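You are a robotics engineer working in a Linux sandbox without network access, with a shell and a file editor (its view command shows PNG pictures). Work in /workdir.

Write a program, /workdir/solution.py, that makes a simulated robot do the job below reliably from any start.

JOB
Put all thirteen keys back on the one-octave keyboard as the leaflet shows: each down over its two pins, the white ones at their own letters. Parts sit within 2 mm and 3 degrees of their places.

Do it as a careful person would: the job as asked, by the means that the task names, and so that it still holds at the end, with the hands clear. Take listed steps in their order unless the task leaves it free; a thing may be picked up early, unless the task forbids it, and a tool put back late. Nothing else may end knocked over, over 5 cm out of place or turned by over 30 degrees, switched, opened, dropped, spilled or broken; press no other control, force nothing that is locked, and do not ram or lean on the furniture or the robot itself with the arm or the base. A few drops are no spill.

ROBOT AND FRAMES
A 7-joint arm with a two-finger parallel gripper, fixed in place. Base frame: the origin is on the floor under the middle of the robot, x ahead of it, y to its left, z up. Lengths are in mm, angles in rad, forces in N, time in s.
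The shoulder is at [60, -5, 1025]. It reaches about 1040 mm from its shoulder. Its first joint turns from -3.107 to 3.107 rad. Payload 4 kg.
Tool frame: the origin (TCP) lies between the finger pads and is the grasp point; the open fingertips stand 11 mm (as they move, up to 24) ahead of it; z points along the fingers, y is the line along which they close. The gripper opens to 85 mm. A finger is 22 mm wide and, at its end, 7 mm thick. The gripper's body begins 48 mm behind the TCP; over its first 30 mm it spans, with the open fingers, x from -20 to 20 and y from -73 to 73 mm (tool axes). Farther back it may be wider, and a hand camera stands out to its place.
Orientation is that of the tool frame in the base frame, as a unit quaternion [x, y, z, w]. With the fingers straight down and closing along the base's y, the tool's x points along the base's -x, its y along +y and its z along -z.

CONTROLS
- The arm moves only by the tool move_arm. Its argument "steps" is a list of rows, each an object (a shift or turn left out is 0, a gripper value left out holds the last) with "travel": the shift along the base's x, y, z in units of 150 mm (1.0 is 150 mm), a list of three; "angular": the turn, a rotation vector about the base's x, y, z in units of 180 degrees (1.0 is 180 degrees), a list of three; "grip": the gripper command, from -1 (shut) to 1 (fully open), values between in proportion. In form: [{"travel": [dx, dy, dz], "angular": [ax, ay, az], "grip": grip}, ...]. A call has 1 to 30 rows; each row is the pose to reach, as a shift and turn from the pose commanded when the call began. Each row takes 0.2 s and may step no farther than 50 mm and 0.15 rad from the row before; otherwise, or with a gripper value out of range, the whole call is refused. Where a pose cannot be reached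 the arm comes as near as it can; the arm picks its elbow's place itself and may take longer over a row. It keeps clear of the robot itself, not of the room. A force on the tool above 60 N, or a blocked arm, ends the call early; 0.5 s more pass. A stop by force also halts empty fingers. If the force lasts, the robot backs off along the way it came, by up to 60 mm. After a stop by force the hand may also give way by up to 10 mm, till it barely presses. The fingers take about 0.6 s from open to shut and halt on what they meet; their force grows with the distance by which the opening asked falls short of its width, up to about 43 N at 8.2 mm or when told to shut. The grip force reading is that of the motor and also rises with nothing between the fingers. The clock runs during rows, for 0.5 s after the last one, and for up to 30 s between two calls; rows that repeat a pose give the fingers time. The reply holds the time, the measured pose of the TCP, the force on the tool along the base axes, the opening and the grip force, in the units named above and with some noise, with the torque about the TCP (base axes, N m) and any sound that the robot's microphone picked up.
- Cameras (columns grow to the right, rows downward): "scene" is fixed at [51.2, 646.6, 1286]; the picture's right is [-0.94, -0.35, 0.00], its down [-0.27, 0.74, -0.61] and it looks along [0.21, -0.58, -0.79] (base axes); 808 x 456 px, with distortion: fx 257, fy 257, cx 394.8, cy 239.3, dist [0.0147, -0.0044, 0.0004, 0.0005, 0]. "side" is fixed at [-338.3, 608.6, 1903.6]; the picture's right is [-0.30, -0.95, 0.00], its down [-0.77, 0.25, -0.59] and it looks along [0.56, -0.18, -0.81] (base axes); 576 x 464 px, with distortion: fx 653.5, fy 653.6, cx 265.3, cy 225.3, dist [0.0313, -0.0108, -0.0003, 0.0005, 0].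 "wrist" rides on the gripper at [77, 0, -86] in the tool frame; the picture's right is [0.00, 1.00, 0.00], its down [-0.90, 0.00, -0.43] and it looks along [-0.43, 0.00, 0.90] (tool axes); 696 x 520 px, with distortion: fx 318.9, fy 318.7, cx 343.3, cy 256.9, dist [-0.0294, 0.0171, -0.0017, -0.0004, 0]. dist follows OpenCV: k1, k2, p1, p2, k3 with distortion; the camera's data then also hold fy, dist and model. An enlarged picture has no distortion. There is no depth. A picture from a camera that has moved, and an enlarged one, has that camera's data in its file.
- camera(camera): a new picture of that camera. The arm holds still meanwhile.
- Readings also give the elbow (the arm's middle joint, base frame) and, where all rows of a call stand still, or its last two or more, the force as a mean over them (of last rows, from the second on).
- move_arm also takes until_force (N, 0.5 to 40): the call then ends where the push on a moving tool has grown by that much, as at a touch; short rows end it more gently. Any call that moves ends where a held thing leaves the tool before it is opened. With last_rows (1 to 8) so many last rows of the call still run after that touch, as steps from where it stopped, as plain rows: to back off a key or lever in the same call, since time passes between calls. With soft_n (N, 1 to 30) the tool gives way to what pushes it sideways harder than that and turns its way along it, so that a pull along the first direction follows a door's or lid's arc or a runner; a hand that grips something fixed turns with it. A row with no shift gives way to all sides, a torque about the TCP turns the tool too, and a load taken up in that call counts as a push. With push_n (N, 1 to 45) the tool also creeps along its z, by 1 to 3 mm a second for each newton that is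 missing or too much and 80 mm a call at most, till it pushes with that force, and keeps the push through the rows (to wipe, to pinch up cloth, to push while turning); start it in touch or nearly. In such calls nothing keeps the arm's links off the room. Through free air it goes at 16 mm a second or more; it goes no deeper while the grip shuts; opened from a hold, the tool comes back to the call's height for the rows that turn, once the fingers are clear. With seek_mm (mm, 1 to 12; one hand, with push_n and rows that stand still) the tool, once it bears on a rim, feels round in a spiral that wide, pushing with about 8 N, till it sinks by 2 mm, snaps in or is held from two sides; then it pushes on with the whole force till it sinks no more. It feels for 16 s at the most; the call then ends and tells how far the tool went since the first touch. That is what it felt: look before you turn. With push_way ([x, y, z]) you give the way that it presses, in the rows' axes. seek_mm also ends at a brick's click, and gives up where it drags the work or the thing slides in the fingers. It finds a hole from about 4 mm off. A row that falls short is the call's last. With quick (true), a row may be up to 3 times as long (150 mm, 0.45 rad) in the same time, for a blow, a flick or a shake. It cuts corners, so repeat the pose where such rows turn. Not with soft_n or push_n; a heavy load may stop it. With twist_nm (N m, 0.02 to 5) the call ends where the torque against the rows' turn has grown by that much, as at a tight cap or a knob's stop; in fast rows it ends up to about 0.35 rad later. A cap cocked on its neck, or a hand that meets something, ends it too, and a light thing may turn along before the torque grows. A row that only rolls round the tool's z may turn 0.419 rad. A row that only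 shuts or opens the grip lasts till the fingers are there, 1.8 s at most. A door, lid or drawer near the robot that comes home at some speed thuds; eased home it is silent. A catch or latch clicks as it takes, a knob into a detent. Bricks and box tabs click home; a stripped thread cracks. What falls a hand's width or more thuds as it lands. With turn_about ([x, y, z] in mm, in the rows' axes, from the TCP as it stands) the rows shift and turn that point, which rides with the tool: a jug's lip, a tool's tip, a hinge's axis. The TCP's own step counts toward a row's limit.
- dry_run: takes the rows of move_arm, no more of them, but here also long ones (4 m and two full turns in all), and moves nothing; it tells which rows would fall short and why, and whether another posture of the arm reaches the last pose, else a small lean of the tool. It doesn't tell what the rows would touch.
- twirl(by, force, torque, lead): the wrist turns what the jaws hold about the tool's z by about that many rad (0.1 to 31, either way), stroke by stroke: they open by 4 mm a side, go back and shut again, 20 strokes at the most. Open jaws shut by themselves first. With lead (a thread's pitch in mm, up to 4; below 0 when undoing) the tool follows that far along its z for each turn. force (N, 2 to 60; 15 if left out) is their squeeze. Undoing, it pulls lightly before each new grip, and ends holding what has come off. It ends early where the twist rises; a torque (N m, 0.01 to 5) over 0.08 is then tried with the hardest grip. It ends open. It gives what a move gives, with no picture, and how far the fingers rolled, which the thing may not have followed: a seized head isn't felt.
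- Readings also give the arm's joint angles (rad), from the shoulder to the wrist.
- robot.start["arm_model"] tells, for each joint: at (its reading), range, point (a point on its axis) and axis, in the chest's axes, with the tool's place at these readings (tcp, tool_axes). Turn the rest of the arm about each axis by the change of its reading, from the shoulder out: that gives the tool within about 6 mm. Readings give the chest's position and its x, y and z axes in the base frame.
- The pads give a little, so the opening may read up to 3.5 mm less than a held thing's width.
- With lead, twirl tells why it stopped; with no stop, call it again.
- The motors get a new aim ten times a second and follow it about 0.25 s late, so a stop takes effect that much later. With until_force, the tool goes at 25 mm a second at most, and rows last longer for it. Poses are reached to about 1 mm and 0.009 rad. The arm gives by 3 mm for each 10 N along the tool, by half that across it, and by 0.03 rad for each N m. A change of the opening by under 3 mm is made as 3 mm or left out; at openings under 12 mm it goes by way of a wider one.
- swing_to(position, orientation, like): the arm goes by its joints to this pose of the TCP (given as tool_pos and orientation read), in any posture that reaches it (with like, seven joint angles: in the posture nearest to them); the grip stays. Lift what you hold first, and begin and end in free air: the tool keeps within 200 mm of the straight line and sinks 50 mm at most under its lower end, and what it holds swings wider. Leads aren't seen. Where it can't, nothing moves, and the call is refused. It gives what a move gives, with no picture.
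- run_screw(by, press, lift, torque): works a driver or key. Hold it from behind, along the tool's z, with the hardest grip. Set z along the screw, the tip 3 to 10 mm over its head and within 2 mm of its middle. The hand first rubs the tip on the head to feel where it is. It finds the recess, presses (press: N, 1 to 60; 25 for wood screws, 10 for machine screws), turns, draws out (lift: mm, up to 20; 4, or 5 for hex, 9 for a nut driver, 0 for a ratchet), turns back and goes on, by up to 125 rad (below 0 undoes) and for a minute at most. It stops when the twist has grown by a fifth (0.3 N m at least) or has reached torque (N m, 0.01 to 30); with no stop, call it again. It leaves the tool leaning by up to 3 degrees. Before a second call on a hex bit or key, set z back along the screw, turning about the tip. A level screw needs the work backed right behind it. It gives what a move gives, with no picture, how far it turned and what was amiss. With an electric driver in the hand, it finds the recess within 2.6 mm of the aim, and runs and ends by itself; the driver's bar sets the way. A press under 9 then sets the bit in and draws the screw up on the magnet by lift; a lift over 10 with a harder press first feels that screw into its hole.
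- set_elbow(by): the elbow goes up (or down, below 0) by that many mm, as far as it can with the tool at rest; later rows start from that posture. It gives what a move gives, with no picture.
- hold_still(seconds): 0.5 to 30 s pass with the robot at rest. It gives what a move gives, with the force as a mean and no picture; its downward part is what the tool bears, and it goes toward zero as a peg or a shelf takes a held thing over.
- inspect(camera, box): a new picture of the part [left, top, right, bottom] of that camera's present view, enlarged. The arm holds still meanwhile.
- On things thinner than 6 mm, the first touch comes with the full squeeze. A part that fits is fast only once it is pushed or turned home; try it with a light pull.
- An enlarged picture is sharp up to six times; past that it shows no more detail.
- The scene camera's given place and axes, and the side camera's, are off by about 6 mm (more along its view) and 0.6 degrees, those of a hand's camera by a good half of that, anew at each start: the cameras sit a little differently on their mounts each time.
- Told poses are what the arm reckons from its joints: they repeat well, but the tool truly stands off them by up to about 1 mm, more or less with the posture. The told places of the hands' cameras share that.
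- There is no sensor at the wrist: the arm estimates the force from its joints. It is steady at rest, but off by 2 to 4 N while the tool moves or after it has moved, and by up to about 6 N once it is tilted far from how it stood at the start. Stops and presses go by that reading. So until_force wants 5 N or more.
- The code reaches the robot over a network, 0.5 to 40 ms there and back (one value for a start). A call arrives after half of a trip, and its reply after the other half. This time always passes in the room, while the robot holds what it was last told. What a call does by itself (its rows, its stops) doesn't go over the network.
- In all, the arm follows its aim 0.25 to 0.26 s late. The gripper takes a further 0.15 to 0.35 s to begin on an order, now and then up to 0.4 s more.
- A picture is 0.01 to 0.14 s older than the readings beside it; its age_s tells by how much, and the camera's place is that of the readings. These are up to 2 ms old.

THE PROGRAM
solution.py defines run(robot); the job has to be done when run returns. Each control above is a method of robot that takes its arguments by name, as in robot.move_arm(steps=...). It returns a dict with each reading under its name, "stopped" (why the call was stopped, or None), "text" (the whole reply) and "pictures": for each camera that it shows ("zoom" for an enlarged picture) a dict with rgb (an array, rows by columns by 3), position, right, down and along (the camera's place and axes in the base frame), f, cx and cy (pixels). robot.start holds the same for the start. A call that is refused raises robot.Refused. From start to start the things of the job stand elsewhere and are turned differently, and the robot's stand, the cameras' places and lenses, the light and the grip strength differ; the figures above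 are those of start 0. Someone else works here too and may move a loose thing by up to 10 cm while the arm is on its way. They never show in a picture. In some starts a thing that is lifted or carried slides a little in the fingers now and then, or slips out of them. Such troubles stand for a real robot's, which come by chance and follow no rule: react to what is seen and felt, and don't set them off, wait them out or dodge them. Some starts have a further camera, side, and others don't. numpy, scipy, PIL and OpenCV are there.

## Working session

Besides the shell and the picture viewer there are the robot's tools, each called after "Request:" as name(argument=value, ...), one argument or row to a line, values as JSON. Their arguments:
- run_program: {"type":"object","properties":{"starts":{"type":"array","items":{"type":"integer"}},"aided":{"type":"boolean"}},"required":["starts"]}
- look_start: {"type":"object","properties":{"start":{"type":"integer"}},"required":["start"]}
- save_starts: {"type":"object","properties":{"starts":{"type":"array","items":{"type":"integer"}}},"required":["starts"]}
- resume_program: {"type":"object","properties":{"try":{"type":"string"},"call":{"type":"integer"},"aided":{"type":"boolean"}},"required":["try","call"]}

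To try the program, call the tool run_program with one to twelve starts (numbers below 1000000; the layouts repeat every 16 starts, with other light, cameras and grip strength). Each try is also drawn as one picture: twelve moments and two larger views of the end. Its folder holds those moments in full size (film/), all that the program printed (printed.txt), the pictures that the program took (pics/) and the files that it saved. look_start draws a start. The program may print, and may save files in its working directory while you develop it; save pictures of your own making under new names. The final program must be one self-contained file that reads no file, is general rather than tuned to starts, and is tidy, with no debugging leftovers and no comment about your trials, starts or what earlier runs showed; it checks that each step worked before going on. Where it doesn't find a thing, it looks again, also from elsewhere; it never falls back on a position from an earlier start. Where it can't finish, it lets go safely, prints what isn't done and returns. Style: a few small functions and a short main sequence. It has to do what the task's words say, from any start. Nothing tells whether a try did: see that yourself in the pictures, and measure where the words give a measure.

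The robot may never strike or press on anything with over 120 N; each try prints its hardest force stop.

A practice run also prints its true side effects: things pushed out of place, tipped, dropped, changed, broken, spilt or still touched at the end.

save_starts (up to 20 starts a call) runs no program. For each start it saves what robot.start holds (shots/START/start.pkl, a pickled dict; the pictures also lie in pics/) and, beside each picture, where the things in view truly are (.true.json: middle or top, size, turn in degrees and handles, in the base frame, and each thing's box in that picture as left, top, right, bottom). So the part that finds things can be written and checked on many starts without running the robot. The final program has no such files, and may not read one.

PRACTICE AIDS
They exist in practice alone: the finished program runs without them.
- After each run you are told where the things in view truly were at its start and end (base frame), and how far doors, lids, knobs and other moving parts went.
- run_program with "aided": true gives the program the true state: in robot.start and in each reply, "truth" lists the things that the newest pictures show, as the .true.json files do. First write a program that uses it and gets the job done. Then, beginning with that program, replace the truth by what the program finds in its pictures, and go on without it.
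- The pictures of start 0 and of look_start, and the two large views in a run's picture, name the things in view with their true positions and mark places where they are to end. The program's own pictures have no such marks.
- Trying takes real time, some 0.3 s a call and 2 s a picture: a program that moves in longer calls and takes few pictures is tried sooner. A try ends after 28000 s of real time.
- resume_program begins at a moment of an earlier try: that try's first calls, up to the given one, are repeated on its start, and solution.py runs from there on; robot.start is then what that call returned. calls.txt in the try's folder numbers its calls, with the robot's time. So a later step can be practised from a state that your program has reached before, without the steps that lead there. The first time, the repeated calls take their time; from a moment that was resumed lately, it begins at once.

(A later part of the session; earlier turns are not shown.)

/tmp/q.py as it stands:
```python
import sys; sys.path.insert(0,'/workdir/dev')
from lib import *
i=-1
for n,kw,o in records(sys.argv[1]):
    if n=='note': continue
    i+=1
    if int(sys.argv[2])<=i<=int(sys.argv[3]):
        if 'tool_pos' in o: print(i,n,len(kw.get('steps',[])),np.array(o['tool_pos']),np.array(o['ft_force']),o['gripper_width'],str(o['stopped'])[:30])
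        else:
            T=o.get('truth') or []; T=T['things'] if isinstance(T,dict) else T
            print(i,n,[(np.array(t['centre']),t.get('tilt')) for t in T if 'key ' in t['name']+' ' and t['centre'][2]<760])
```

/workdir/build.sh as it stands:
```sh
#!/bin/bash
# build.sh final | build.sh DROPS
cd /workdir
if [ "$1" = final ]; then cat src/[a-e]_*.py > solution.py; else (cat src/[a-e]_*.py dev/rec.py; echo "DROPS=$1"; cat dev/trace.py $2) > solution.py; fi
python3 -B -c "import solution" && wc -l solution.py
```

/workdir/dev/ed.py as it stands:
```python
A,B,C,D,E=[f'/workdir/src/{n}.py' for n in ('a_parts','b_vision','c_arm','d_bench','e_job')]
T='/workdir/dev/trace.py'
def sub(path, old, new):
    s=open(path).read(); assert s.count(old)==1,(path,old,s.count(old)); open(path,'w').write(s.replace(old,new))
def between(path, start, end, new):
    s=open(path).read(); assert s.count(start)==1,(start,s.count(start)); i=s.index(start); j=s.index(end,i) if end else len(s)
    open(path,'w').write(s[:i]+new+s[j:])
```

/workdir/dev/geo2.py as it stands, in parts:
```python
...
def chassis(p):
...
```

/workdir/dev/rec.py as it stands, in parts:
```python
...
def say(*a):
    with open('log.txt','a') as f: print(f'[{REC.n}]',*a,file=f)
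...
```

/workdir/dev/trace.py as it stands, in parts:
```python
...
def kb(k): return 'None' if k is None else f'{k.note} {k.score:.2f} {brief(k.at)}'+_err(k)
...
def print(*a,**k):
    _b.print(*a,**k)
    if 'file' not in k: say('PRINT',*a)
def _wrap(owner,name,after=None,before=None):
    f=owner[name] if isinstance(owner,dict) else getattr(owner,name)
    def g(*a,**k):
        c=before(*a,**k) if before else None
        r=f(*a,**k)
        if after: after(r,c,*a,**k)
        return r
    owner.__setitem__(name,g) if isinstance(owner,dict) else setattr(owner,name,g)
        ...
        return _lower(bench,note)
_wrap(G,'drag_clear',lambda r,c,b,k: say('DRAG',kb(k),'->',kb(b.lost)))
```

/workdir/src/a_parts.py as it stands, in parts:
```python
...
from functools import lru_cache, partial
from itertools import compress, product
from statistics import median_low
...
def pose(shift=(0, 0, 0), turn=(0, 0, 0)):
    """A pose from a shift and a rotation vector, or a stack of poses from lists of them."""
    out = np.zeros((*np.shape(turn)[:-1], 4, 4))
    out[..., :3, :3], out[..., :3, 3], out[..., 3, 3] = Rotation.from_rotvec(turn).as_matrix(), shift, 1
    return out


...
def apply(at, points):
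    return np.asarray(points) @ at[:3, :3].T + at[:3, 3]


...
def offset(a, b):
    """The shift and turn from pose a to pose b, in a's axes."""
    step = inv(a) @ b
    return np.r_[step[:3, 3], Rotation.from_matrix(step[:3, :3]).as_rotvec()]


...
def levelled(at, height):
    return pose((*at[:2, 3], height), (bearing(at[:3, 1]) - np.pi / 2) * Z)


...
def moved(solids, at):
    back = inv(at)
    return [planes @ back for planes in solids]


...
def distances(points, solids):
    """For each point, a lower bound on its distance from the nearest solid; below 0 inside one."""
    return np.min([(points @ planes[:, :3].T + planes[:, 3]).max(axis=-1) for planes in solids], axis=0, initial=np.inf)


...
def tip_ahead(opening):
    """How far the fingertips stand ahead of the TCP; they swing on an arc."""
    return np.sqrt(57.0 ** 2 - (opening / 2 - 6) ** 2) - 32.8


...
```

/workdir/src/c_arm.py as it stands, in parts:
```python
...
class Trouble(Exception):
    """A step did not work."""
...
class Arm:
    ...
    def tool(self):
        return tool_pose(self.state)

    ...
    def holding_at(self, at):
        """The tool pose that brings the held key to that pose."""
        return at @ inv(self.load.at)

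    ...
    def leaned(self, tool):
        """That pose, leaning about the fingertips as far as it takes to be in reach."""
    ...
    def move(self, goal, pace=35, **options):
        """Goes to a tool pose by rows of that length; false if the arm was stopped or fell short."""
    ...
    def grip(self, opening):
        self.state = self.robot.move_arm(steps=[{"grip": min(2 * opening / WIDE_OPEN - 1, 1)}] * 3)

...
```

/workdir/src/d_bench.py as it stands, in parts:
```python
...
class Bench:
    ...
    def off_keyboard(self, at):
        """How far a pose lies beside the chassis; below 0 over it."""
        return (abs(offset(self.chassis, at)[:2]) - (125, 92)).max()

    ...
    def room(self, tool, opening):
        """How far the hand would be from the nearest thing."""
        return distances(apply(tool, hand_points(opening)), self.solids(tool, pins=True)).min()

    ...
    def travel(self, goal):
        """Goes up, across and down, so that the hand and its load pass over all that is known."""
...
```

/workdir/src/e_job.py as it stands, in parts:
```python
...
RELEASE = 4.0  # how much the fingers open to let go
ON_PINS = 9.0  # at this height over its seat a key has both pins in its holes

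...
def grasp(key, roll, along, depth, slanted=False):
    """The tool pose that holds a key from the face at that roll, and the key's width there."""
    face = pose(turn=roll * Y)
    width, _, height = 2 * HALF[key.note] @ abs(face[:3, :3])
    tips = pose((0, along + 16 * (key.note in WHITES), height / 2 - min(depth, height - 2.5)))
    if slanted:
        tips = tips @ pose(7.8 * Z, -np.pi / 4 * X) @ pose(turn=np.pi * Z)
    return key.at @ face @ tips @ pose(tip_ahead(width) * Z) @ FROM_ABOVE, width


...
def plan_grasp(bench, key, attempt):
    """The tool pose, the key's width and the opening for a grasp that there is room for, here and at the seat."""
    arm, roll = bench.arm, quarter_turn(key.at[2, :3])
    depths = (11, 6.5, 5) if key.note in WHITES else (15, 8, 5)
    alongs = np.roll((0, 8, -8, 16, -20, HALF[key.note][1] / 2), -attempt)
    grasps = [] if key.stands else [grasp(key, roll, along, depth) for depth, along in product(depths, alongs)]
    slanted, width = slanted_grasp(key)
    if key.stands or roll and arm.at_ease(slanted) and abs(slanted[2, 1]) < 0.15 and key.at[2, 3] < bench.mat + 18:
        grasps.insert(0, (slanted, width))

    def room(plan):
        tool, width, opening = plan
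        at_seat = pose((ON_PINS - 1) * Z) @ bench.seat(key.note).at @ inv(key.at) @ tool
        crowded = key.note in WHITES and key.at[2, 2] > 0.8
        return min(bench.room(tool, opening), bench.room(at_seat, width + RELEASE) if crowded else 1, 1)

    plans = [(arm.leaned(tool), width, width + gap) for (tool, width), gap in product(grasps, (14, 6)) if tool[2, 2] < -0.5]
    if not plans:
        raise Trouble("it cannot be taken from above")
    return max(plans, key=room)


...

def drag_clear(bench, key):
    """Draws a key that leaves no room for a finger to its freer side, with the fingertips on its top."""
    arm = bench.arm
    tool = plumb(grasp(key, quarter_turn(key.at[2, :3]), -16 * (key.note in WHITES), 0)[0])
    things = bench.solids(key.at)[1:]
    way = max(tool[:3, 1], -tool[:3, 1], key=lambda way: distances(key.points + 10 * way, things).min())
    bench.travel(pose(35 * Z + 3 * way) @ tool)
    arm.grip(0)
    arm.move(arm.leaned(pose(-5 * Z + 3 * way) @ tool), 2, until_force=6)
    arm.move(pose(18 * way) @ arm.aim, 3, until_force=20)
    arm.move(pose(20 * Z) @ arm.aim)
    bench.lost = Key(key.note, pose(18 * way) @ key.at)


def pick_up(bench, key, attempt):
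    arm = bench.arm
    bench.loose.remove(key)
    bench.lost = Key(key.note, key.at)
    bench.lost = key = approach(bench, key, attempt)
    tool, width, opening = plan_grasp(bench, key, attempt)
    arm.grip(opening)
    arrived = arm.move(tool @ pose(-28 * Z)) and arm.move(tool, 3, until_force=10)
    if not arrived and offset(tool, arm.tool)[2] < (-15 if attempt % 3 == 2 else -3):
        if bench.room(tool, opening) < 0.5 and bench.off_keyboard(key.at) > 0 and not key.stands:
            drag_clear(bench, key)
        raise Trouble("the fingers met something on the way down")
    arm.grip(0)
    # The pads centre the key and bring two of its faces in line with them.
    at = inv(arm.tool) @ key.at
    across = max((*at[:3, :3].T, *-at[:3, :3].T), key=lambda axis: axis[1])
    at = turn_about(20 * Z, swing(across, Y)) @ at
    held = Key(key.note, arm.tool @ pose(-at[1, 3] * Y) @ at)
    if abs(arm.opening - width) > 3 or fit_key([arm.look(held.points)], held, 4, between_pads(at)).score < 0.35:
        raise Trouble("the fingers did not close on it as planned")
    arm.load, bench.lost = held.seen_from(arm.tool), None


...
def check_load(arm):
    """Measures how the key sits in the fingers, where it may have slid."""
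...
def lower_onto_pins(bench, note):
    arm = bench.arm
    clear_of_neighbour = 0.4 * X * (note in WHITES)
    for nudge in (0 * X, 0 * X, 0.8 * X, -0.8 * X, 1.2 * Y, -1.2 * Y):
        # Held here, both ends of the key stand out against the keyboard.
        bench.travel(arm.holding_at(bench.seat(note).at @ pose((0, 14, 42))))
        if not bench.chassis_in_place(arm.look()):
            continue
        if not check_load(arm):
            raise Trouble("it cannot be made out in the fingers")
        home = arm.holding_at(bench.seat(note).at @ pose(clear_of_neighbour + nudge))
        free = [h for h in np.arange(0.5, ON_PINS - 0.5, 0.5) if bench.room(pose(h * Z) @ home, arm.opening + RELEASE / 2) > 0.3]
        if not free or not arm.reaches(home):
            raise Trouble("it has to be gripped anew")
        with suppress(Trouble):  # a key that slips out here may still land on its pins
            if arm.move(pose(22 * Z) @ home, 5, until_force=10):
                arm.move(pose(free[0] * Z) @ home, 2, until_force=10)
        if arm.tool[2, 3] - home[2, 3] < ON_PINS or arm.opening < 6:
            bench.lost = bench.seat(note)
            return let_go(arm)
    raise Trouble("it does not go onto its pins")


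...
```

```bash
cd /workdir; cat > solution.py <<'EOF'
import numpy as np
def run(robot):
    def where():
        T=robot.inspect(camera='wrist',box=[0,0,696,520])['truth']; T=T['things'] if isinstance(T,dict) else T
        print([(t['centre'],t.get('turn'),t.get('tilt')) for t in T if t['name'].startswith('white') and t['centre'][2]<765])
    where()
    w=np.array([.707,-.707,0])
    s=robot.move_arm(steps=[{}]*3+[{'travel':(w*3*i/150).tolist()} for i in range(1,7)],push_n=6)
    print(s['text']); where()
EOF
```

```text
(no output)
```

Request:
resume_program(
  try="027_start7122",
  call=507,
  aided=true,
)

```text
start 7122: the program ran to its end; ended at 754 s after 3 calls; force stops 0; side effects: key white8 is still touched; picture: runs/028_start7122/film.png
truly, at the start (base frame, mm): keyboard chassis middle [495.0, 453.0, 764.0], turned -45.0 degrees; white key middle [593.0, 238.0, 755.0], turned -45.0 degrees; white key middle [280.0, 550.0, 755.0], turned -45.0 degrees; white key middle [666.0, 164.0, 755.0], turned -45.0 degrees; white key middle [181.0, 718.0, 752.0], turned 23.0 degrees; white key middle [317.0, 513.0, 755.0], turned -45.0 degrees; white key middle [629.0, 201.0, 755.0], turned -45.0 degrees; white key middle [243.0, 587.0, 755.0], turned -45.0 degrees; white key middle [556.0, 274.0, 755.0], turned -45.0 degrees; black key middle [337.0, 704.0, 761.0], turned -45.0 degrees; black key middle [379.0, 662.0, 761.0], turned -45.0 degrees; black key middle [421.0, 619.0, 761.0], turned -45.0 degrees; black key middle [672.0, 368.0, 761.0], turned -45.0 degrees; black key middle [718.0, 322.0, 761.0], turned -45.0 degrees
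truly, at the end (base frame, mm): keyboard chassis middle [495.0, 453.0, 764.0], turned -45.0 degrees; white key middle [424.0, 498.0, 775.0], turned -45.0 degrees; white key middle [441.0, 482.0, 775.0], turned -45.0 degrees; white key middle [458.0, 465.0, 775.0], turned -45.0 degrees; white key middle [474.0, 449.0, 775.0], turned -45.0 degrees; white key middle [491.0, 432.0, 775.0], turned -45.0 degrees; white key middle [507.0, 416.0, 775.0], turned -45.0 degrees; white key middle [524.0, 398.0, 775.0], turned -45.0 degrees; white key middle [553.0, 303.0, 759.0], turned -45.0 degrees; black key middle [337.0, 704.0, 761.0], turned -45.0 degrees; black key middle [379.0, 662.0, 761.0], turned -45.0 degrees; black key middle [421.0, 619.0, 761.0], turned -45.0 degrees; black key middle [672.0, 368.0, 761.0], turned -45.0 degrees; black key middle [718.0, 322.0, 761.0], turned -45.0 degrees; work mat middle [482.0, 440.0, 743.0], turned -45.0 degrees; leaflet middle [656.0, 669.0, 873.0], turned -49.0 degrees
[([549.0, 307.0, 755.0], None, 0)]
clock: 754.1
tool_pos: [566.6, 291.4, 786.0]
orientation: [0.924, 0.383, 0.0, -0.002]
ft_force: [2.8, 1.2, 3.7]
moment: [-0.02, -0.04, -0.1]
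gripper_width: 0.0
finger_force: 28.4
joint angles: [0.339, 0.946, -0.358, 1.29, 0.349, 0.965, 0.03]
elbow: [382.9, 106.9, 1273.0]
joints allow a turn about the tool's z of: [3.84, -3.491]
chest position: [0.1, 0.0, 1024.8]
chest axes: [[1.0, 0.0, 0.0], [0.0, 1.0, 0.0], [0.0, 0.0, 1.0]]
[([553.0, 303.0, 759.0], None, 26)]
```

```bash
cd /workdir; cat > solution.py <<'EOF'
import numpy as np
def run(robot):
    def where():
        T=robot.inspect(camera='wrist',box=[0,0,696,520])['truth']; T=T['things'] if isinstance(T,dict) else T
        print([(t['centre'],t.get('yaw'),t.get('tilt')) for t in T if t['name'].startswith('white') and t['centre'][2]<765])
    where()
    w=np.array([-.707,-.707,0])
    for n,d in ((6,1),(4,-1),(10,1)):
        s=robot.move_arm(steps=[{}]*3+[{'travel':(d*w*4*i/150).tolist()} for i in range(1,11)],push_n=n)
        print(s['tool_pos'],s['ft_force'],s['stopped']); where()
    w=np.array([.707,-.707,0])*.4+np.array([.707,.707,0])
    s=robot.move_arm(steps=[{}]*3+[{'travel':(w*4*i/150).tolist()} for i in range(1,11)],push_n=6)
    print(s['tool_pos'],s['ft_force'],s['stopped']); where()
    s=robot.move_arm(steps=[{'travel':[0,0,.1]}]); where()
EOF
```

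```text
(no output)
```

Request:
resume_program(
  try="027_start7122",
  call=507,
  aided=true,
)

```text
start 7122: the program ran to its end; ended at 765 s after 11 calls; force stops 0; side effects: none; picture: runs/029_start7122/film.png
truly, at the start (base frame, mm): keyboard chassis middle [495.0, 453.0, 764.0], turned -45.0 degrees; white key middle [593.0, 238.0, 755.0], turned -45.0 degrees; white key middle [280.0, 550.0, 755.0], turned -45.0 degrees; white key middle [666.0, 164.0, 755.0], turned -45.0 degrees; white key middle [181.0, 718.0, 752.0], turned 23.0 degrees; white key middle [317.0, 513.0, 755.0], turned -45.0 degrees; white key middle [629.0, 201.0, 755.0], turned -45.0 degrees; white key middle [243.0, 587.0, 755.0], turned -45.0 degrees; white key middle [556.0, 274.0, 755.0], turned -45.0 degrees; black key middle [337.0, 704.0, 761.0], turned -45.0 degrees; black key middle [379.0, 662.0, 761.0], turned -45.0 degrees; black key middle [421.0, 619.0, 761.0], turned -45.0 degrees; black key middle [672.0, 368.0, 761.0], turned -45.0 degrees; black key middle [718.0, 322.0, 761.0], turned -45.0 degrees
truly, at the end (base frame, mm): keyboard chassis middle [495.0, 453.0, 764.0], turned -45.0 degrees; white key middle [424.0, 499.0, 775.0], turned -45.0 degrees; white key middle [441.0, 482.0, 775.0], turned -45.0 degrees; white key middle [458.0, 465.0, 775.0], turned -45.0 degrees; white key middle [474.0, 449.0, 775.0], turned -45.0 degrees; white key middle [491.0, 432.0, 775.0], turned -45.0 degrees; white key middle [507.0, 416.0, 775.0], turned -45.0 degrees; white key middle [524.0, 398.0, 775.0], turned -45.0 degrees; white key middle [549.0, 307.0, 755.0], turned -45.0 degrees; black key middle [337.0, 704.0, 761.0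], turned -45.0 degrees; black key middle [379.0, 662.0, 761.0], turned -45.0 degrees; black key middle [421.0, 619.0, 761.0], turned -45.0 degrees; black key middle [672.0, 368.0, 761.0], turned -45.0 degrees; black key middle [718.0, 322.0, 761.0], turned -45.0 degrees; work mat middle [482.0, 440.0, 743.0], turned -45.0 degrees; leaflet middle [656.0, 669.0, 873.0], turned -49.0 degrees
[([549.0, 307.0, 755.0], -45.0, 0)]
[526.0, 279.5, 787.8] [4.0, 4.2, 6.0] None
[([549.0, 307.0, 755.0], -45.0, 0)]
[551.3, 304.5, 787.9] [1.0, 0.0, 4.2] None
[([549.0, 307.0, 755.0], -45.0, 0)]
[526.7, 280.9, 787.7] [5.2, 4.6, 9.4] None
[([549.0, 307.0, 755.0], -45.0, 0)]
[562.5, 294.3, 783.6] [0.9, 1.4, 0.4] None
[([549.0, 307.0, 755.0], -45.0, 0)]
[([549.0, 307.0, 755.0], -45.0, 0)]
```

```bash
cd /workdir; cat > /tmp/e.py <<'EOF'
exec(open('/workdir/dev/ed.py').read())
between(E,'def drag_clear(','def pick_up(','''def nudge(bench, key):
    """Pushes a key by one end with the shut fingers, and so out from beside what leaves them no room."""
    arm, flat = bench.arm, levelled(key.at, bench.mat + 4 + tip_ahead(0))
    pushes = [[flat @ pose((x + t * aside, end * (HALF[key.note][1] + 15 - 30 * t), 0)) @ FROM_ABOVE for t in (0, 1)]
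              for aside, x, end in product((25, -25, 0), (0, 4, -4, 8, -8), (1, -1))]
    start, goal = max(pushes, key=lambda push: min(2, *(bench.room(tool, 0) for tool in push)))
    bench.travel(pose(45 * Z) @ start)
    arm.grip(0)
    if arm.move(arm.leaned(start), 4, until_force=10):
        arm.move(arm.leaned(goal), 3, until_force=10)
    bench.lost = Key(key.note, key.at)


''')
sub(E,'''        if bench.room(tool, opening) < 0.5 and bench.off_keyboard(key.at) > 0 and not key.stands:
            drag_clear(bench, key)
''','')
sub(E,'''    arm.grip(opening)
    arrived''','''    insist = attempt % 3 == 2
    if bench.room(tool, opening) < 0.5 < bench.off_keyboard(key.at) and not (key.stands or insist):
        nudge(bench, key)
        raise Trouble("it lay too close to something to be gripped")
    arm.grip(opening)
    arrived''')
sub(E,'(-15 if attempt % 3 == 2 else -3)','(-15 if insist else -3)')
sub(E,'''    alongs = np.roll((0, 8, -8, 16, -20, HALF[key.note][1] / 2), -attempt)
    grasps = [] if key.stands else [grasp(key, roll, along, depth) for depth, along in product(depths, alongs)]
''','''    alongs = np.roll((0, 8, -8, 16, -20, HALF[key.note][1] / 2), -attempt)
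    holds = [*product(depths, alongs), *product(depths[:1], SPINE[key.note][::2, 1] - HOLD[key.note])]
    grasps = [] if key.stands else [grasp(key, roll, along, depth) for depth, along in holds]
''')
sub(E,'''        return min(bench.room(tool, opening), bench.room(at_seat, width + RELEASE) if crowded else 1, 1)''',
'''        return min(bench.room(tool, opening), 1), not crowded or bench.room(at_seat, width + RELEASE) > 1''')
sub(E,'along + 16 * (key.note in WHITES)','HOLD[key.note] + along')
sub(E,'''ON_PINS = 9.0''','''HOLD = {note: 16 if note in WHITES else 0 for note in NOTES}  # where along its length a key is best held
ON_PINS = 9.0''')
sub(E,'''    for nudge in (0 * X''','''    for aside in (0 * X''')
sub(E,'clear_of_neighbour + nudge','clear_of_neighbour + aside')
sub(T,"_wrap(G,'drag_clear',lambda r,c,b,k: say('DRAG',kb(k),'->',kb(b.lost)))","_wrap(G,'nudge',lambda r,c,b,k: say('NUDGE',k.note,offset(b.chassis,k.at)[[0,1,5]]*[1,1,57.3],'tool',offset(k.at,b.arm.tool)[:2]))")
EOF
python3 /tmp/e.py; cat > dev/crowd.py <<'EOF'

# injected crowding: let the key go right beside the chassis or another key
_lower2=lower_onto_pins; _crowded=[]
def lower_onto_pins(bench,note):
    arm=bench.arm; rng=np.random.default_rng(int(abs(arm.tool[:3,3].sum())*10))
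    if note in _crowded or rng.random()>.6:
        _crowded.append(note); return _lower2(bench,note)
    _crowded.append(note)
    ch=moved(MARKS.solids,bench.chassis); ks=[s for k in bench.loose for s in k.solids]; target=ch if rng.random()<.55 or not ks else ks
    P=np.array(list(product(np.linspace(-1,1,3),np.linspace(-1,1,15),[0])))*HALF[note]; P=np.r_[P,SHAPE[note].edges['at']*(1,1,0)]
    for _ in range(20000):
        at=bench.chassis@pose((rng.uniform(-300,300),rng.uniform(-70,70),HALF[note][2]),rng.normal(0,.02)*Z)
        Q=apply(at,P); Q[:,2]=bench.mat+9
        if distances(Q,ch+ks).min()>2 and (distances(Q,target)<7).mean()>.22: break
    else: return _lower2(bench,note)
    check_load(arm)
    h=next(h for h in range(1,60) if bench.room(arm.holding_at(pose(h*Z)@at),arm.opening+6)>1)
    bench.travel(arm.holding_at(pose(45*Z)@at)); arm.move(arm.leaned(arm.holding_at(pose(h*Z)@at)),3,until_force=10)
    say('CROWD',note,offset(bench.chassis,at)[:2],h,'chassis' if target is ch else 'key')
    bench.lost,arm.load=Key(note,at),None
    raise Trouble('injected drop')
EOF
./build.sh 0 dev/crowd.py
```

```text
1383 solution.py
```

Request:
run_program(
  starts=[7122,7156],
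  aided=true,
)

```text
start 7122: the program ran to its end; ended at 1635 s after 1229 calls; force stops 0; side effects: none; picture: runs/030_start7122/film.png
truly, at the start (base frame, mm): keyboard chassis middle [495.0, 453.0, 764.0], turned -45.0 degrees; white key middle [593.0, 238.0, 755.0], turned -45.0 degrees; white key middle [280.0, 550.0, 755.0], turned -45.0 degrees; white key middle [666.0, 164.0, 755.0], turned -45.0 degrees; white key middle [181.0, 718.0, 752.0], turned 23.0 degrees; white key middle [317.0, 513.0, 755.0], turned -45.0 degrees; white key middle [629.0, 201.0, 755.0], turned -45.0 degrees; white key middle [243.0, 587.0, 755.0], turned -45.0 degrees; white key middle [556.0, 274.0, 755.0], turned -45.0 degrees; black key middle [337.0, 704.0, 761.0], turned -45.0 degrees; black key middle [379.0, 662.0, 761.0], turned -45.0 degrees; black key middle [421.0, 619.0, 761.0], turned -45.0 degrees; black key middle [672.0, 368.0, 761.0], turned -45.0 degrees; black key middle [718.0, 322.0, 761.0], turned -45.0 degrees
truly, at the end (base frame, mm): keyboard chassis middle [495.0, 453.0, 764.0], turned -45.0 degrees; white key middle [424.0, 498.0, 775.0], turned -45.0 degrees; white key middle [549.0, 309.0, 755.0], turned -51.0 degrees; white key middle [457.0, 465.0, 775.0], turned -45.0 degrees; white key middle [474.0, 448.0, 775.0], turned -45.0 degrees; white key middle [490.0, 432.0, 775.0], turned -45.0 degrees; white key middle [507.0, 415.0, 775.0], turned -45.0 degrees; white key middle [524.0, 398.0, 775.0], turned -45.0 degrees; white key middle [540.0, 382.0, 775.0], turned -45.0 degrees; black key middle [518.0, 442.0, 781.0], turned -45.0 degrees; black key middle [469.0, 490.0, 781.0], turned -45.0 degrees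; black key middle [449.0, 510.0, 781.0], turned -45.0 degrees; black key middle [536.0, 423.0, 781.0], turned -45.0 degrees; black key middle [498.0, 461.0, 781.0], turned -45.0 degrees; work mat middle [482.0, 440.0, 743.0], turned -45.0 degrees; leaflet middle [656.0, 669.0, 873.0], turned -49.0 degrees
C: injected drop
C: it lay too close to something to be gripped
D: injected drop
D: it lay too close to something to be gripped
D: the fingers did not close on it as planned
D: it lay too close to something to be gripped
D: it lay too close to something to be gripped
D: the fingers did not close on it as planned
D: it lay too close to something to be gripped
D: the fingers met something on the way down
E: injected drop
G: injected drop
A: injected drop
A: it lay too close to something to be gripped
A: the fingers met something on the way down
A: it lay too close to something to be gripped
high C: it is no longer where it was seen
high C: injected drop
high C: it has to be gripped anew
D: the fingers did not close on it as planned
D: the fingers did not close on it as planned
D: the fingers did not close on it as planned
D: the fingers did not close on it as planned
D: the fingers did not close on it as planned
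D: the fingers did not close on it as planned
D: the fingers did not close on it as planned
D: the fingers did not close on it as planned
C#: injected drop
D#: it is no longer where it was seen
D#: injected drop
G#: injected drop
D: the fingers did not close on it as planned
D: the fingers did not close on it as planned
D: the fingers did not close on it as planned
D: the fingers did not close on it as planned
D: the fingers did not close on it as planned
D: the fingers did not close on it as planned
D: the fingers did not close on it as planned
D: the fingers did not close on it as planned
D: the fingers did not close on it as planned
D: the fingers did not close on it as planned
D: the fingers did not close on it as planned
D: the fingers did not close on it as planned
D: the fingers did not close on it as planned
D: the fingers did not close on it as planned
D: the fingers did not close on it as planned
D: the fingers did not close on it as planned
Not done: D

start 7156: the program ran to its end; ended at 1786 s after 1191 calls; force stops 0; side effects: none; picture: runs/030_start7156/film.png
truly, at the start (base frame, mm): keyboard chassis middle [387.0, 298.0, 764.0], turned -158.0 degrees; white key middle [511.0, 101.0, 755.0], turned -44.0 degrees; white key middle [192.0, 407.0, 755.0], turned -44.0 degrees; white key middle [594.0, -15.0, 755.0], turned -11.0 degrees; white key middle [106.0, 500.0, 755.0], turned -66.0 degrees; white key middle [230.0, 371.0, 755.0], turned -44.0 degrees; white key middle [549.0, 65.0, 755.0], turned -44.0 degrees; white key middle [155.0, 443.0, 755.0], turned -44.0 degrees; white key middle [474.0, 137.0, 755.0], turned -44.0 degrees; black key middle [245.0, 562.0, 761.0], turned -44.0 degrees; black key middle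 [289.0, 521.0, 761.0], turned -44.0 degrees; black key middle [332.0, 479.0, 761.0], turned -44.0 degrees; black key middle [589.0, 234.0, 761.0], turned -44.0 degrees; black key middle [635.0, 189.0, 761.0], turned -44.0 degrees; work mat middle [397.0, 301.0, 743.0], turned -44.0 degrees
truly, at the end (base frame, mm): keyboard chassis middle [387.0, 298.0, 764.0], turned -158.0 degrees; white key middle [230.0, 298.0, 755.0], turned -172.0 degrees; white key middle [435.0, 336.0, 775.0], turned -158.0 degrees; white key middle [413.0, 327.0, 775.0], turned -158.0 degrees; white key middle [392.0, 318.0, 775.0], turned -158.0 degrees; white key middle [370.0, 310.0, 775.0], turned -158.0 degrees; white key middle [348.0, 301.0, 775.0], turned -159.0 degrees; white key middle [326.0, 292.0, 775.0], turned -159.0 degrees; white key middle [304.0, 284.0, 775.0], turned -159.0 degrees; black key middle [343.0, 271.0, 781.0], turned -159.0 degrees; black key middle [368.0, 282.0, 781.0], turned -159.0 degrees; black key middle [431.0, 307.0, 781.0], turned -158.0 degrees; black key middle [457.0, 317.0, 781.0], turned -159.0 degrees; black key middle [393.0, 292.0, 781.0], turned -158.0 degrees; work mat middle [397.0, 301.0, 743.0], turned -44.0 degrees; leaflet middle [588.0, 549.0, 873.0], turned -45.0 degrees
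C: injected drop
C: it lay too close to something to be gripped
C: no key for it is to be seen
D: injected drop
B: injected drop
B: it lay too close to something to be gripped
B: the fingers met something on the way down
B: it lay too close to something to be gripped
B: it lay too close to something to be gripped
high C: injected drop
high C: it lay too close to something to be gripped
high C: the fingers did not close on it as planned
high C: it lay too close to something to be gripped
high C: it lay too close to something to be gripped
high C: the fingers did not close on it as planned
high C: it lay too close to something to be gripped
high C: it has to be gripped anew
C: it lay too close to something to be gripped
C: the fingers met something on the way down
C: the fingers did not close on it as planned
C: the fingers met something on the way down
C: the fingers met something on the way down
C: the fingers did not close on it as planned
C: the fingers met something on the way down
C: the fingers met something on the way down
C#: injected drop
G#: injected drop
C: the fingers met something on the way down
C: the fingers met something on the way down
C: the fingers did not close on it as planned
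C: the fingers met something on the way down
C: the fingers met something on the way down
C: the fingers did not close on it as planned
C: the fingers met something on the way down
C: the fingers met something on the way down
C: the fingers met something on the way down
C: the fingers met something on the way down
C: the fingers did not close on it as planned
C: the fingers met something on the way down
C: the fingers met something on the way down
C: the fingers did not close on it as planned
C: the fingers met something on the way down
C: the fingers met something on the way down
Not done: C
```

```bash
cd /workdir; for r in 7122 7156; do echo == $r; grep -E "CROWD|NUDGE|hover|# move|picked|PRINT" runs/030_start$r/log.txt | grep -v "injected\|too close" | sed -e 's/: the force on.*//; s/  */ /g; s/pitch/p/; s/roll/r/' | cut -c1-85 | head -42; done
```

```text
== 7122
[55] hover C 0.96 [589.2 241.3 755.3] yaw -45.0 p -0.0 r 0.0 err 1
[61] picked 13.5 35.3 0.97 [-0.16 0.12 0.38 0.33 -0.01 -0.14]
[66] CROWD C [-152.86 14.94] 25 key
[76] hover C 0.95 [397.3 572.5 755.2] yaw -46.7 p 0.0 r 0.0 err 1
[81] NUDGE C [-153.25 15.71 -1.73] tool [ 3.86 55.07]
[92] hover C 0.96 [377.6 554.3 755.2] yaw -46.9 p 0.0 r 0.0 err 0
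[98] picked 13.5 35.1 0.96 [-0.08 0.08 0.14 0.37 0. 0.11]
[115] hover D 0.96 [279.7 550.2 755.2] yaw -44.9 p -0.0 r 0.0 err 0
[121] picked 13.5 34.5 0.96 [-0.07 0.3 0.24 0.44 -0.02 -0.25]
[126] CROWD D [137.76 -20.21] 18 chassis
[136] hover D 0.97 [579.5 340.4 755.2] yaw -44.5 p 0.0 r 0.0 err 1
[141] NUDGE D [139.66 -19.58 0.45] tool [ -0.45 -54.87]
[152] hover D 0.96 [598.1 359.2 755.1] yaw -44.7 p 0.0 r 0.0 err 0
[155] # move_arm ["stopped in row 9
[156] PRINT D: the fingers did not close on it as planned
[162] hover D 0.95 [598. 359. 755.1] yaw -44.7 p 0.0 r -0.0 err 0
[167] NUDGE D [139.65 6.69 0.23] tool [25.09 54.78]
[178] hover D 0.96 [583.4 342.2 755.1] yaw -48.6 p 0.0 r 0.0 err 0
[183] NUDGE D [141.14 -15.58 -3.7 ] tool [ 0.34 55.32]
[194] hover D 0.98 [563.7 324.3 755. ] yaw -48.4 p 0.0 r -0.0 err 0
[197] # move_arm ["stopped in row 9
[198] PRINT D: the fingers did not close on it as planned
[204] hover D 0.97 [563.9 324.2 755. ] yaw -48.4 p 0.1 r 0.0 err 0
[209] NUDGE D [140.06 -42.08 -3.51] tool [24.63 55.06]
[220] hover D 0.98 [547.7 308.6 755. ] yaw -51.9 p 0.0 r -0.0 err 1
[223] # move_arm ["stopped in row 9
[223] PRINT D: the fingers met something on the way down
[229] hover E 0.97 [669.4 161.5 755. ] yaw -45.0 p 0.0 r 0.0 err 1
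[235] picked 13.5 34.5 0.91 [-0.03 0.18 2.02 -0.37 0. -0.19]
[240] CROWD E [-135.07 56.51] 29 chassis
[250] hover E 0.94 [439.7 589.3 755.1] yaw -45.8 p 0.0 r -0.0 err 1
[256] picked 13.5 34.8 0.91 [-0.19 -0.01 0.41 0.11 -0.02 -0.12]
[273] hover F 0.93 [175.4 716.6 753. ] yaw 22.7 p -2.5 r -0.9 err 1
[279] picked 12.5 34.7 0.99 [ 0.16 0.79 -0.25 0.35 0.02 0.37]
[296] hover G 0.91 [315.4 514.9 755.2] yaw -44.9 p 0.0 r 0.0 err 1
[302] picked 12.5 34.8 0.93 [-0.02 -0.03 0.16 0.31 -0.01 -0.18]
[307] CROWD G [-249.83 -42.39] 13 key
[317] hover G 0.94 [288.2 600.6 755.2] yaw -44.6 p -0.0 r 0.0 err 1
[323] picked 12.5 34.8 0.88 [ 0.02 0.01 0.52 0.03 0.07 -0.05]
[340] hover A 0.96 [630.5 199.9 755.2] yaw -45.0 p 0.0 r 0.0 err 0
[346] picked 12.5 35.0 0.96 [-0.01 0.39 0.23 0.33 -0.02 -0.03]
[351] CROWD A [-137.05 13.7 ] 19 chassis
== 7156
[61] hover C 0.94 [507.1 104.1 755.5] yaw -43.8 p -0.0 r -0.0 err 1
[67] picked 13.6 25.5 0.97 [0.08 0.5 0.21 0.31 0.01 0.11]
[72] CROWD C [135.9 -18.72] 19 chassis
[82] hover C 0.95 [250.9 263.7 755.3] yaw -158.6 p 0.0 r -0.0 err 1
[87] NUDGE C [137.94 -18.53 -0.1 ] tool [28.43 55.04]
[250] PRINT C: no key for it is to be seen
[256] hover D 0.95 [191.8 406. 755.4] yaw -43.8 p -0.0 r -0.0 err 1
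[262] picked 13.6 24.5 0.97 [ 0.07 0.25 0.15 0.08 -0. 0.11]
[267] CROWD D [137.58 22.35] 18 chassis
[279] hover D 0.90 [265.4 225.1 773.7] yaw -157.4 p 0.4 r -0.5 err 1
[285] picked 13.6 25.2 0.91 [ 0.02 0.08 -0.15 0.01 0. -0.1 ]
[302] hover E 0.97 [597.3 -16.1 755.3] yaw -11.7 p 4.2 r 6.1 err 1
[308] picked 13.6 25.2 0.96 [ 0.12 0.05 0.04 -0.07 -0.01 0.11]
[325] hover F 0.89 [103.3 504. 755.3] yaw -66.4 p -0.0 r -0.0 err 1
[331] picked 12.4 24.6 0.92 [ 0.02 0.08 0.18 0.09 -0.02 0.13]
[351] hover G 0.91 [225.9 373.9 755.5] yaw -46.6 p -0.0 r -0.0 err 1
[357] picked 12.4 24.7 0.9 [-0.06 0.36 0.26 0.2 -0.01 -0.27]
[374] hover A 0.95 [549.4 64. 755.3] yaw -43.9 p 0.0 r 0.0 err 1
[380] picked 12.4 24.9 0.98 [ 0.03 0.42 0.35 0.19 -0.01 0.17]
[397] hover B 0.83 [158. 438.4 755.3] yaw -43.9 p -0.0 r 0.0 err 1
[403] picked 12.4 25.1 0.86 [ 0.04 -0.01 0.22 0.07 -0. -0.2 ]
[408] CROWD B [-136.73 30.35] 28 chassis
[419] hover B 0.84 [524.3 318.3 755.3] yaw -158.6 p 0.0 r 0.0 err 1
[424] NUDGE B [-136.46 31.35 -0.13] tool [-24.88 54.94]
[435] hover B 0.83 [517.9 339.6 755.4] yaw -154.3 p -0.0 r 0.0 err 2
[438] # move_arm ["stopped in row 8
[438] PRINT B: the fingers met something on the way down
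[444] hover B 0.84 [517.9 339.6 755.3] yaw -154.4 p 0.0 r 0.0 err 2
[449] NUDGE B [-138.35 9.14 4.09] tool [-25.23 54.94]
[460] hover B 0.84 [511. 361.4 755.2] yaw -151.4 p 0.0 r 0.0 err 1
[465] NUDGE B [-139.97 -13.67 7.08] tool [-24.79 55.37]
[476] hover B 0.83 [503.3 382.9 755.3] yaw -149.3 p -0.0 r 0.0 err 1
[482] picked 12.4 24.8 0.92 [ 0. 0.58 0.6 0.3 -0.09 -0.08]
[499] hover high C 0.97 [472.8 137.1 755.4] yaw -43.9 p -0.0 r 0.0 err 1
[505] picked 22.3 25.1 0.97 [-0.05 0.09 -0.11 -0.09 -0. -0.17]
[510] CROWD high C [-138.92 -13.98] 13 chassis
[520] hover high C 0.96 [510.5 361.7 755.3] yaw -158.9 p -0.0 r -0.0 err 2
[525] NUDGE high C [-139.67 -13.87 -0.43] tool [-25.12 -54.95]
[536] hover high C 0.96 [519.7 339.9 755.3] yaw -160.5 p -0.0 r -0.0 err 1
[539] # move_arm ["stopped in row 9
[540] PRINT high C: the fingers did not close on it as planned
[546] hover high C 0.96 [520. 340.1 755.4] yaw -160.5 p -0.0 r -0.0 err 1
```

```bash
cd /workdir; python3 /tmp/q.py '030*7122' 219 224 | cut -c1-110; grep -n "D: the fingers did not" runs/030_start7122/log.txt | sed -n '3,5p'; awk -F'[][]' '$2>=87 && $2<=140' runs/030*7156/log.txt | cut -c1-110 | head -14; cat dev/show.py; grep -E "NUDGE C |hover C |PRINT C:" runs/030*7156/log.txt | sed -n '4,10p' | cut -c1-100
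```

```text
219 hold_still 0 [503.5 273.3 826.7] [ 3.   0.8 -0.7] 85.3 None
220 inspect [(array([548., 308., 755.]), 0), (array([666., 164., 755.]), 0), (array([181., 718., 752.]), 3), (
221 move_arm 3 [503.5 273.3 826.7] [ 3.   0.9 -0.6] 19.5 None
222 move_arm 2 [503.9 273.8 805.1] [ 0.3  1.9 -1.3] 19.5 None
223 move_arm 11 [503.9 273.7 787.9] [0.8 1.7 2.6] 19.5 stopped in row 9: the force on
224 move_arm 3 [503.9 273.7 787.9] [1.4 2.2 1.5] 23.7 None
229:[538] PRINT D: the fingers did not close on it as planned
233:[549] PRINT D: the fingers did not close on it as planned
237:[560] PRINT D: the fingers did not close on it as planned
[87] NUDGE C [137.94 -18.53  -0.1 ] tool [28.43 55.04]
[87] PRINT C: it lay too close to something to be gripped
[95]   recognise 2 C 0.75 [244.4 276.8 754.6] yaw -163.6 pitch -0.2 roll -3.7 err 3
[96]   recognise 2 C 0.26 [-70.3 129.3 756.1] yaw -72.2 pitch 0.1 roll -7.9 err 99
[102] ROUND 130 C 0.30 [244.3 278.2 755.1] yaw -163.5 pitch 0.0 roll 0.6 err 1 9s
[108] ROUND 25 C 0.37 [244.6 277.8 755.8] yaw -163.5 pitch 0.1 roll 0.6 err 2 9s
[114] ROUND 130 C 0.33 [365.2 355.9 791.2] yaw 110.9 pitch -0.6 roll 52.6 err 99 9s
[120] ROUND 25 C 0.24 [359.5 383.2 789.3] yaw -68.7 pitch -1.3 roll 107.3 err 99 8s
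[124]   recognise 2 C 0.47 [629.5 385.5 759.6] yaw -134.8 pitch -0.0 roll -3.5 err 99
[128]   recognise 2 C 0.24 [558.6 509.9 752.7] yaw -135.6 pitch -1.3 roll 6.6 err 99
[132]   recognise 2 C 0.44 [253.9 247.8 757.8] yaw 16.6 pitch 0.1 roll -0.3 err 34
[136]   recognise 2 C 0.76 [244.6 276.3 755.3] yaw -163.3 pitch 0.4 roll -0.1 err 3
[137]   recognise 2 C 0.33 [257.  218.7 748.1] yaw 17.7 pitch -3.9 roll 15.7 err 62
[138]   recognise 2 C 0.26 [568.6 440.9 750.3] yaw 44.9 pitch -1.2 roll -1.8 err 99
from lib import *
# usage: show.py cols run:call,call ...
ims=[]
for a in sys.argv[2:]:
    run,calls=a.split(':'); S={s['call']:s for s in shots(run)}
    for c in calls.split(','):
        s=S[min(S,key=lambda k:abs(k-int(c)))]; v=viewof(s); it=[]
        for k in ('seen','placed'):
            if k in s and s[k] is not None: it.append((SHAPE[s['note']],s[k]))
        v.rgb=255*(v.rgb/255)**0.7
        im=draw(v,it,1); cv2.putText(im,f"{run}:{s['call']}",(5,15),0,.5,(0,255,255),1); ims.append(im)
sheet(ims,'/workdir/pics/s.png',int(sys.argv[1]),(620,462))
[87] NUDGE C [137.94 -18.53  -0.1 ] tool [28.43 55.04]
[87] PRINT C: it lay too close to something to be gripped
[250] PRINT C: no key for it is to be seen
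[631] hover C 0.95 [244.9 278.7 755.3] yaw -163.5 pitch -0.0 roll 0.0 err 1
[636] NUDGE C [138.17 -33.92  -4.92] tool [24.99 54.62]
[636] PRINT C: it lay too close to something to be gripped
[647] hover C 0.96 [236.8 298.6 755.3] yaw -167.8 pitch 0.0 roll -0.0 err 1
```

```bash
cd /workdir; python3 /tmp/q.py '030*7122' 532 539 | cut -c1-100; python3 /tmp/q.py '030*7156' 647 651 | cut -c1-100; cd dev; python3 show.py 3 '030*7122:220,538' '030*7156:95,108,136,647'
```

```text
532 move_arm 8 [503.4 273.2 826.9] [2.2 2.6 1. ] 85.3 None
533 hold_still 0 [503.4 273.6 827.2] [2.1 2.5 1.2] 85.3 None
534 inspect [(array([548., 308., 755.]), 0), (array([687., 354., 752.]), 90)]
535 move_arm 3 [503.4 273.6 827.2] [2.1 2.5 1.2] 27.3 None
536 move_arm 2 [503.4 274.2 805.2] [1.3 2.2 1. ] 27.3 None
537 move_arm 11 [503.5 273.9 776.7] [ 1.8  1.6 -0.7] 27.3 None
538 move_arm 3 [503.4 273.9 776.6] [ 1.9  1.7 -0.2] 22.4 None
539 move_arm 3 [503.4 273.9 776.6] [ 1.8  1.7 -0.1] 26.8 None
647 inspect [(array([233., 298., 755.]), 0), (array([ 76., 458., 755.]), 0)]
648 move_arm 3 [223.7 351.  827. ] [ 0.7  0.4 -0.3] 27.3 None
649 move_arm 2 [224.7 353.4 805.3] [ 0.1  0.2 -1.3] 27.3 None
650 move_arm 11 [225.4 353.3 787.6] [2.3 0.3 1.9] 27.6 stopped in row 9: the force on
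651 move_arm 3 [225.3 353.3 787.6] [2.2 1.2 0.1] 31.3 None
```

View /workdir/pics/s.png

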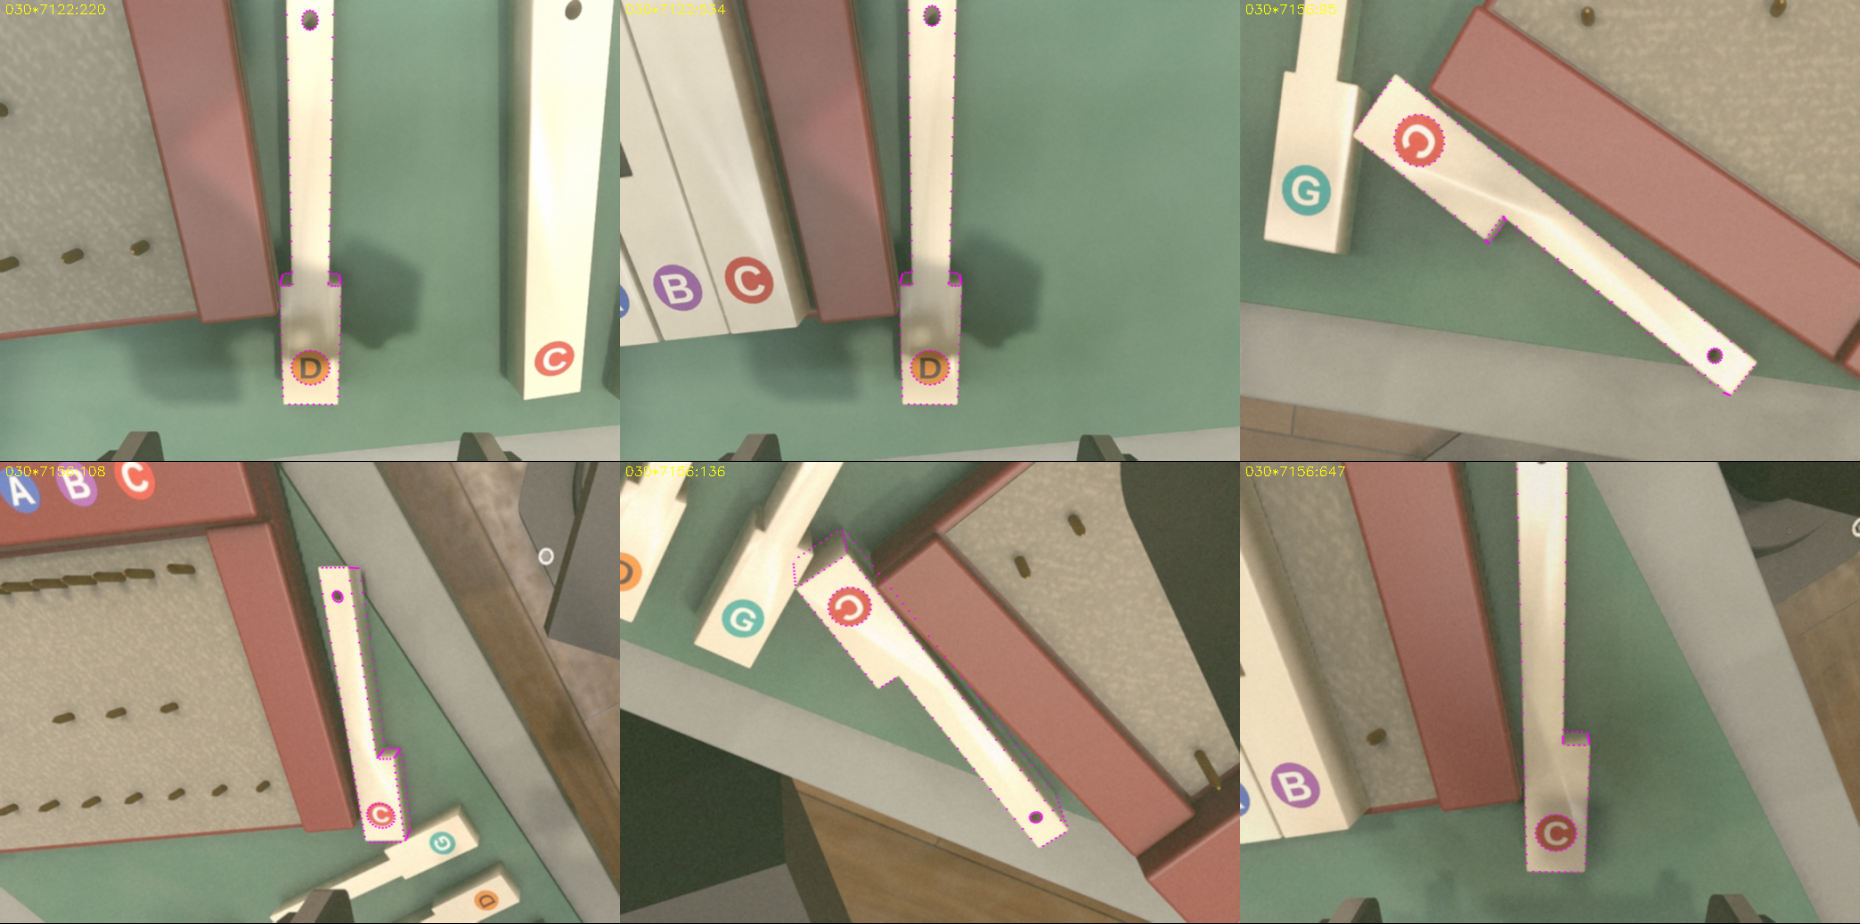

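```bash
cd /workdir; cat > /tmp/e.py <<'EOF'
exec(open('/workdir/dev/ed.py').read())
between(E,'def nudge(','def pick_up(','''def nudge(bench, key):
    """Pushes a key lengthways with the shut fingers, until one end stands out from what lies beside it."""
    arm, long = bench.arm, HALF[key.note][1]

    def tools(by, way, x):
        stops = (x, -long - 15, 0), (x, by - long - 11, 0), (0, by + 0.8 * long, 0)
        return [levelled(key.at, bench.mat + 4 + tip_ahead(0)) @ pose(np.multiply(stop, way)) @ FROM_ABOVE for stop in stops]

    def room(push):
        return min(bench.room(push[0], 0), bench.room(push[1], 0), 1.5), bench.room(push[2], 45) > 3

    start, goal, _ = max(starmap(tools, product(range(15, 100, 10), (1, -1), (0, 4, -4, 8, -8))), key=room)
    bench.travel(pose(45 * Z) @ start)
    arm.grip(0)
    if arm.move(arm.leaned(start), 4, until_force=10) and arm.move(arm.leaned(goal), 4, until_force=10):
        key.at = goal @ inv(start) @ key.at
        bench.loose = [other for other in bench.loose if distances(other.points, key.solids).min() > -1]


''')
between(E,'    face = pose(turn=roll * Y)','    if slanted:','''    y, face = HOLD[key.note] + along, pose(turn=roll * Y)
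    width, _, height = 2 * HALF[key.note] @ abs(face[:3, :3])
    if key.note in WHITES and y < -9:  # by its wide head
        width, _, height = 2 * HALF["high C"] @ abs(face[:3, :3])
        face[0, 3] = HEAD_X[key.note] - TAIL_X[key.note]
    tips = pose((0, y, height / 2 - min(depth, height - 2.5)))
''')
sub(A,'from itertools import compress, product','from itertools import compress, product, starmap')
sub(T,"_wrap(G,'nudge',lambda r,c,b,k: say('NUDGE',k.note,offset(b.chassis,k.at)[[0,1,5]]*[1,1,57.3],'tool',offset(k.at,b.arm.tool)[:2]))","_wrap(G,'nudge',lambda r,c,b,k: say('NUDGE',k.note,offset(b.chassis,c)[[0,1,5]]*[1,1,57.3],'by',offset(c,k.at)[:2]),lambda b,k:k.at)")
EOF
python3 /tmp/e.py; ./build.sh 0 dev/crowd.py
```

```text
1392 solution.py
```

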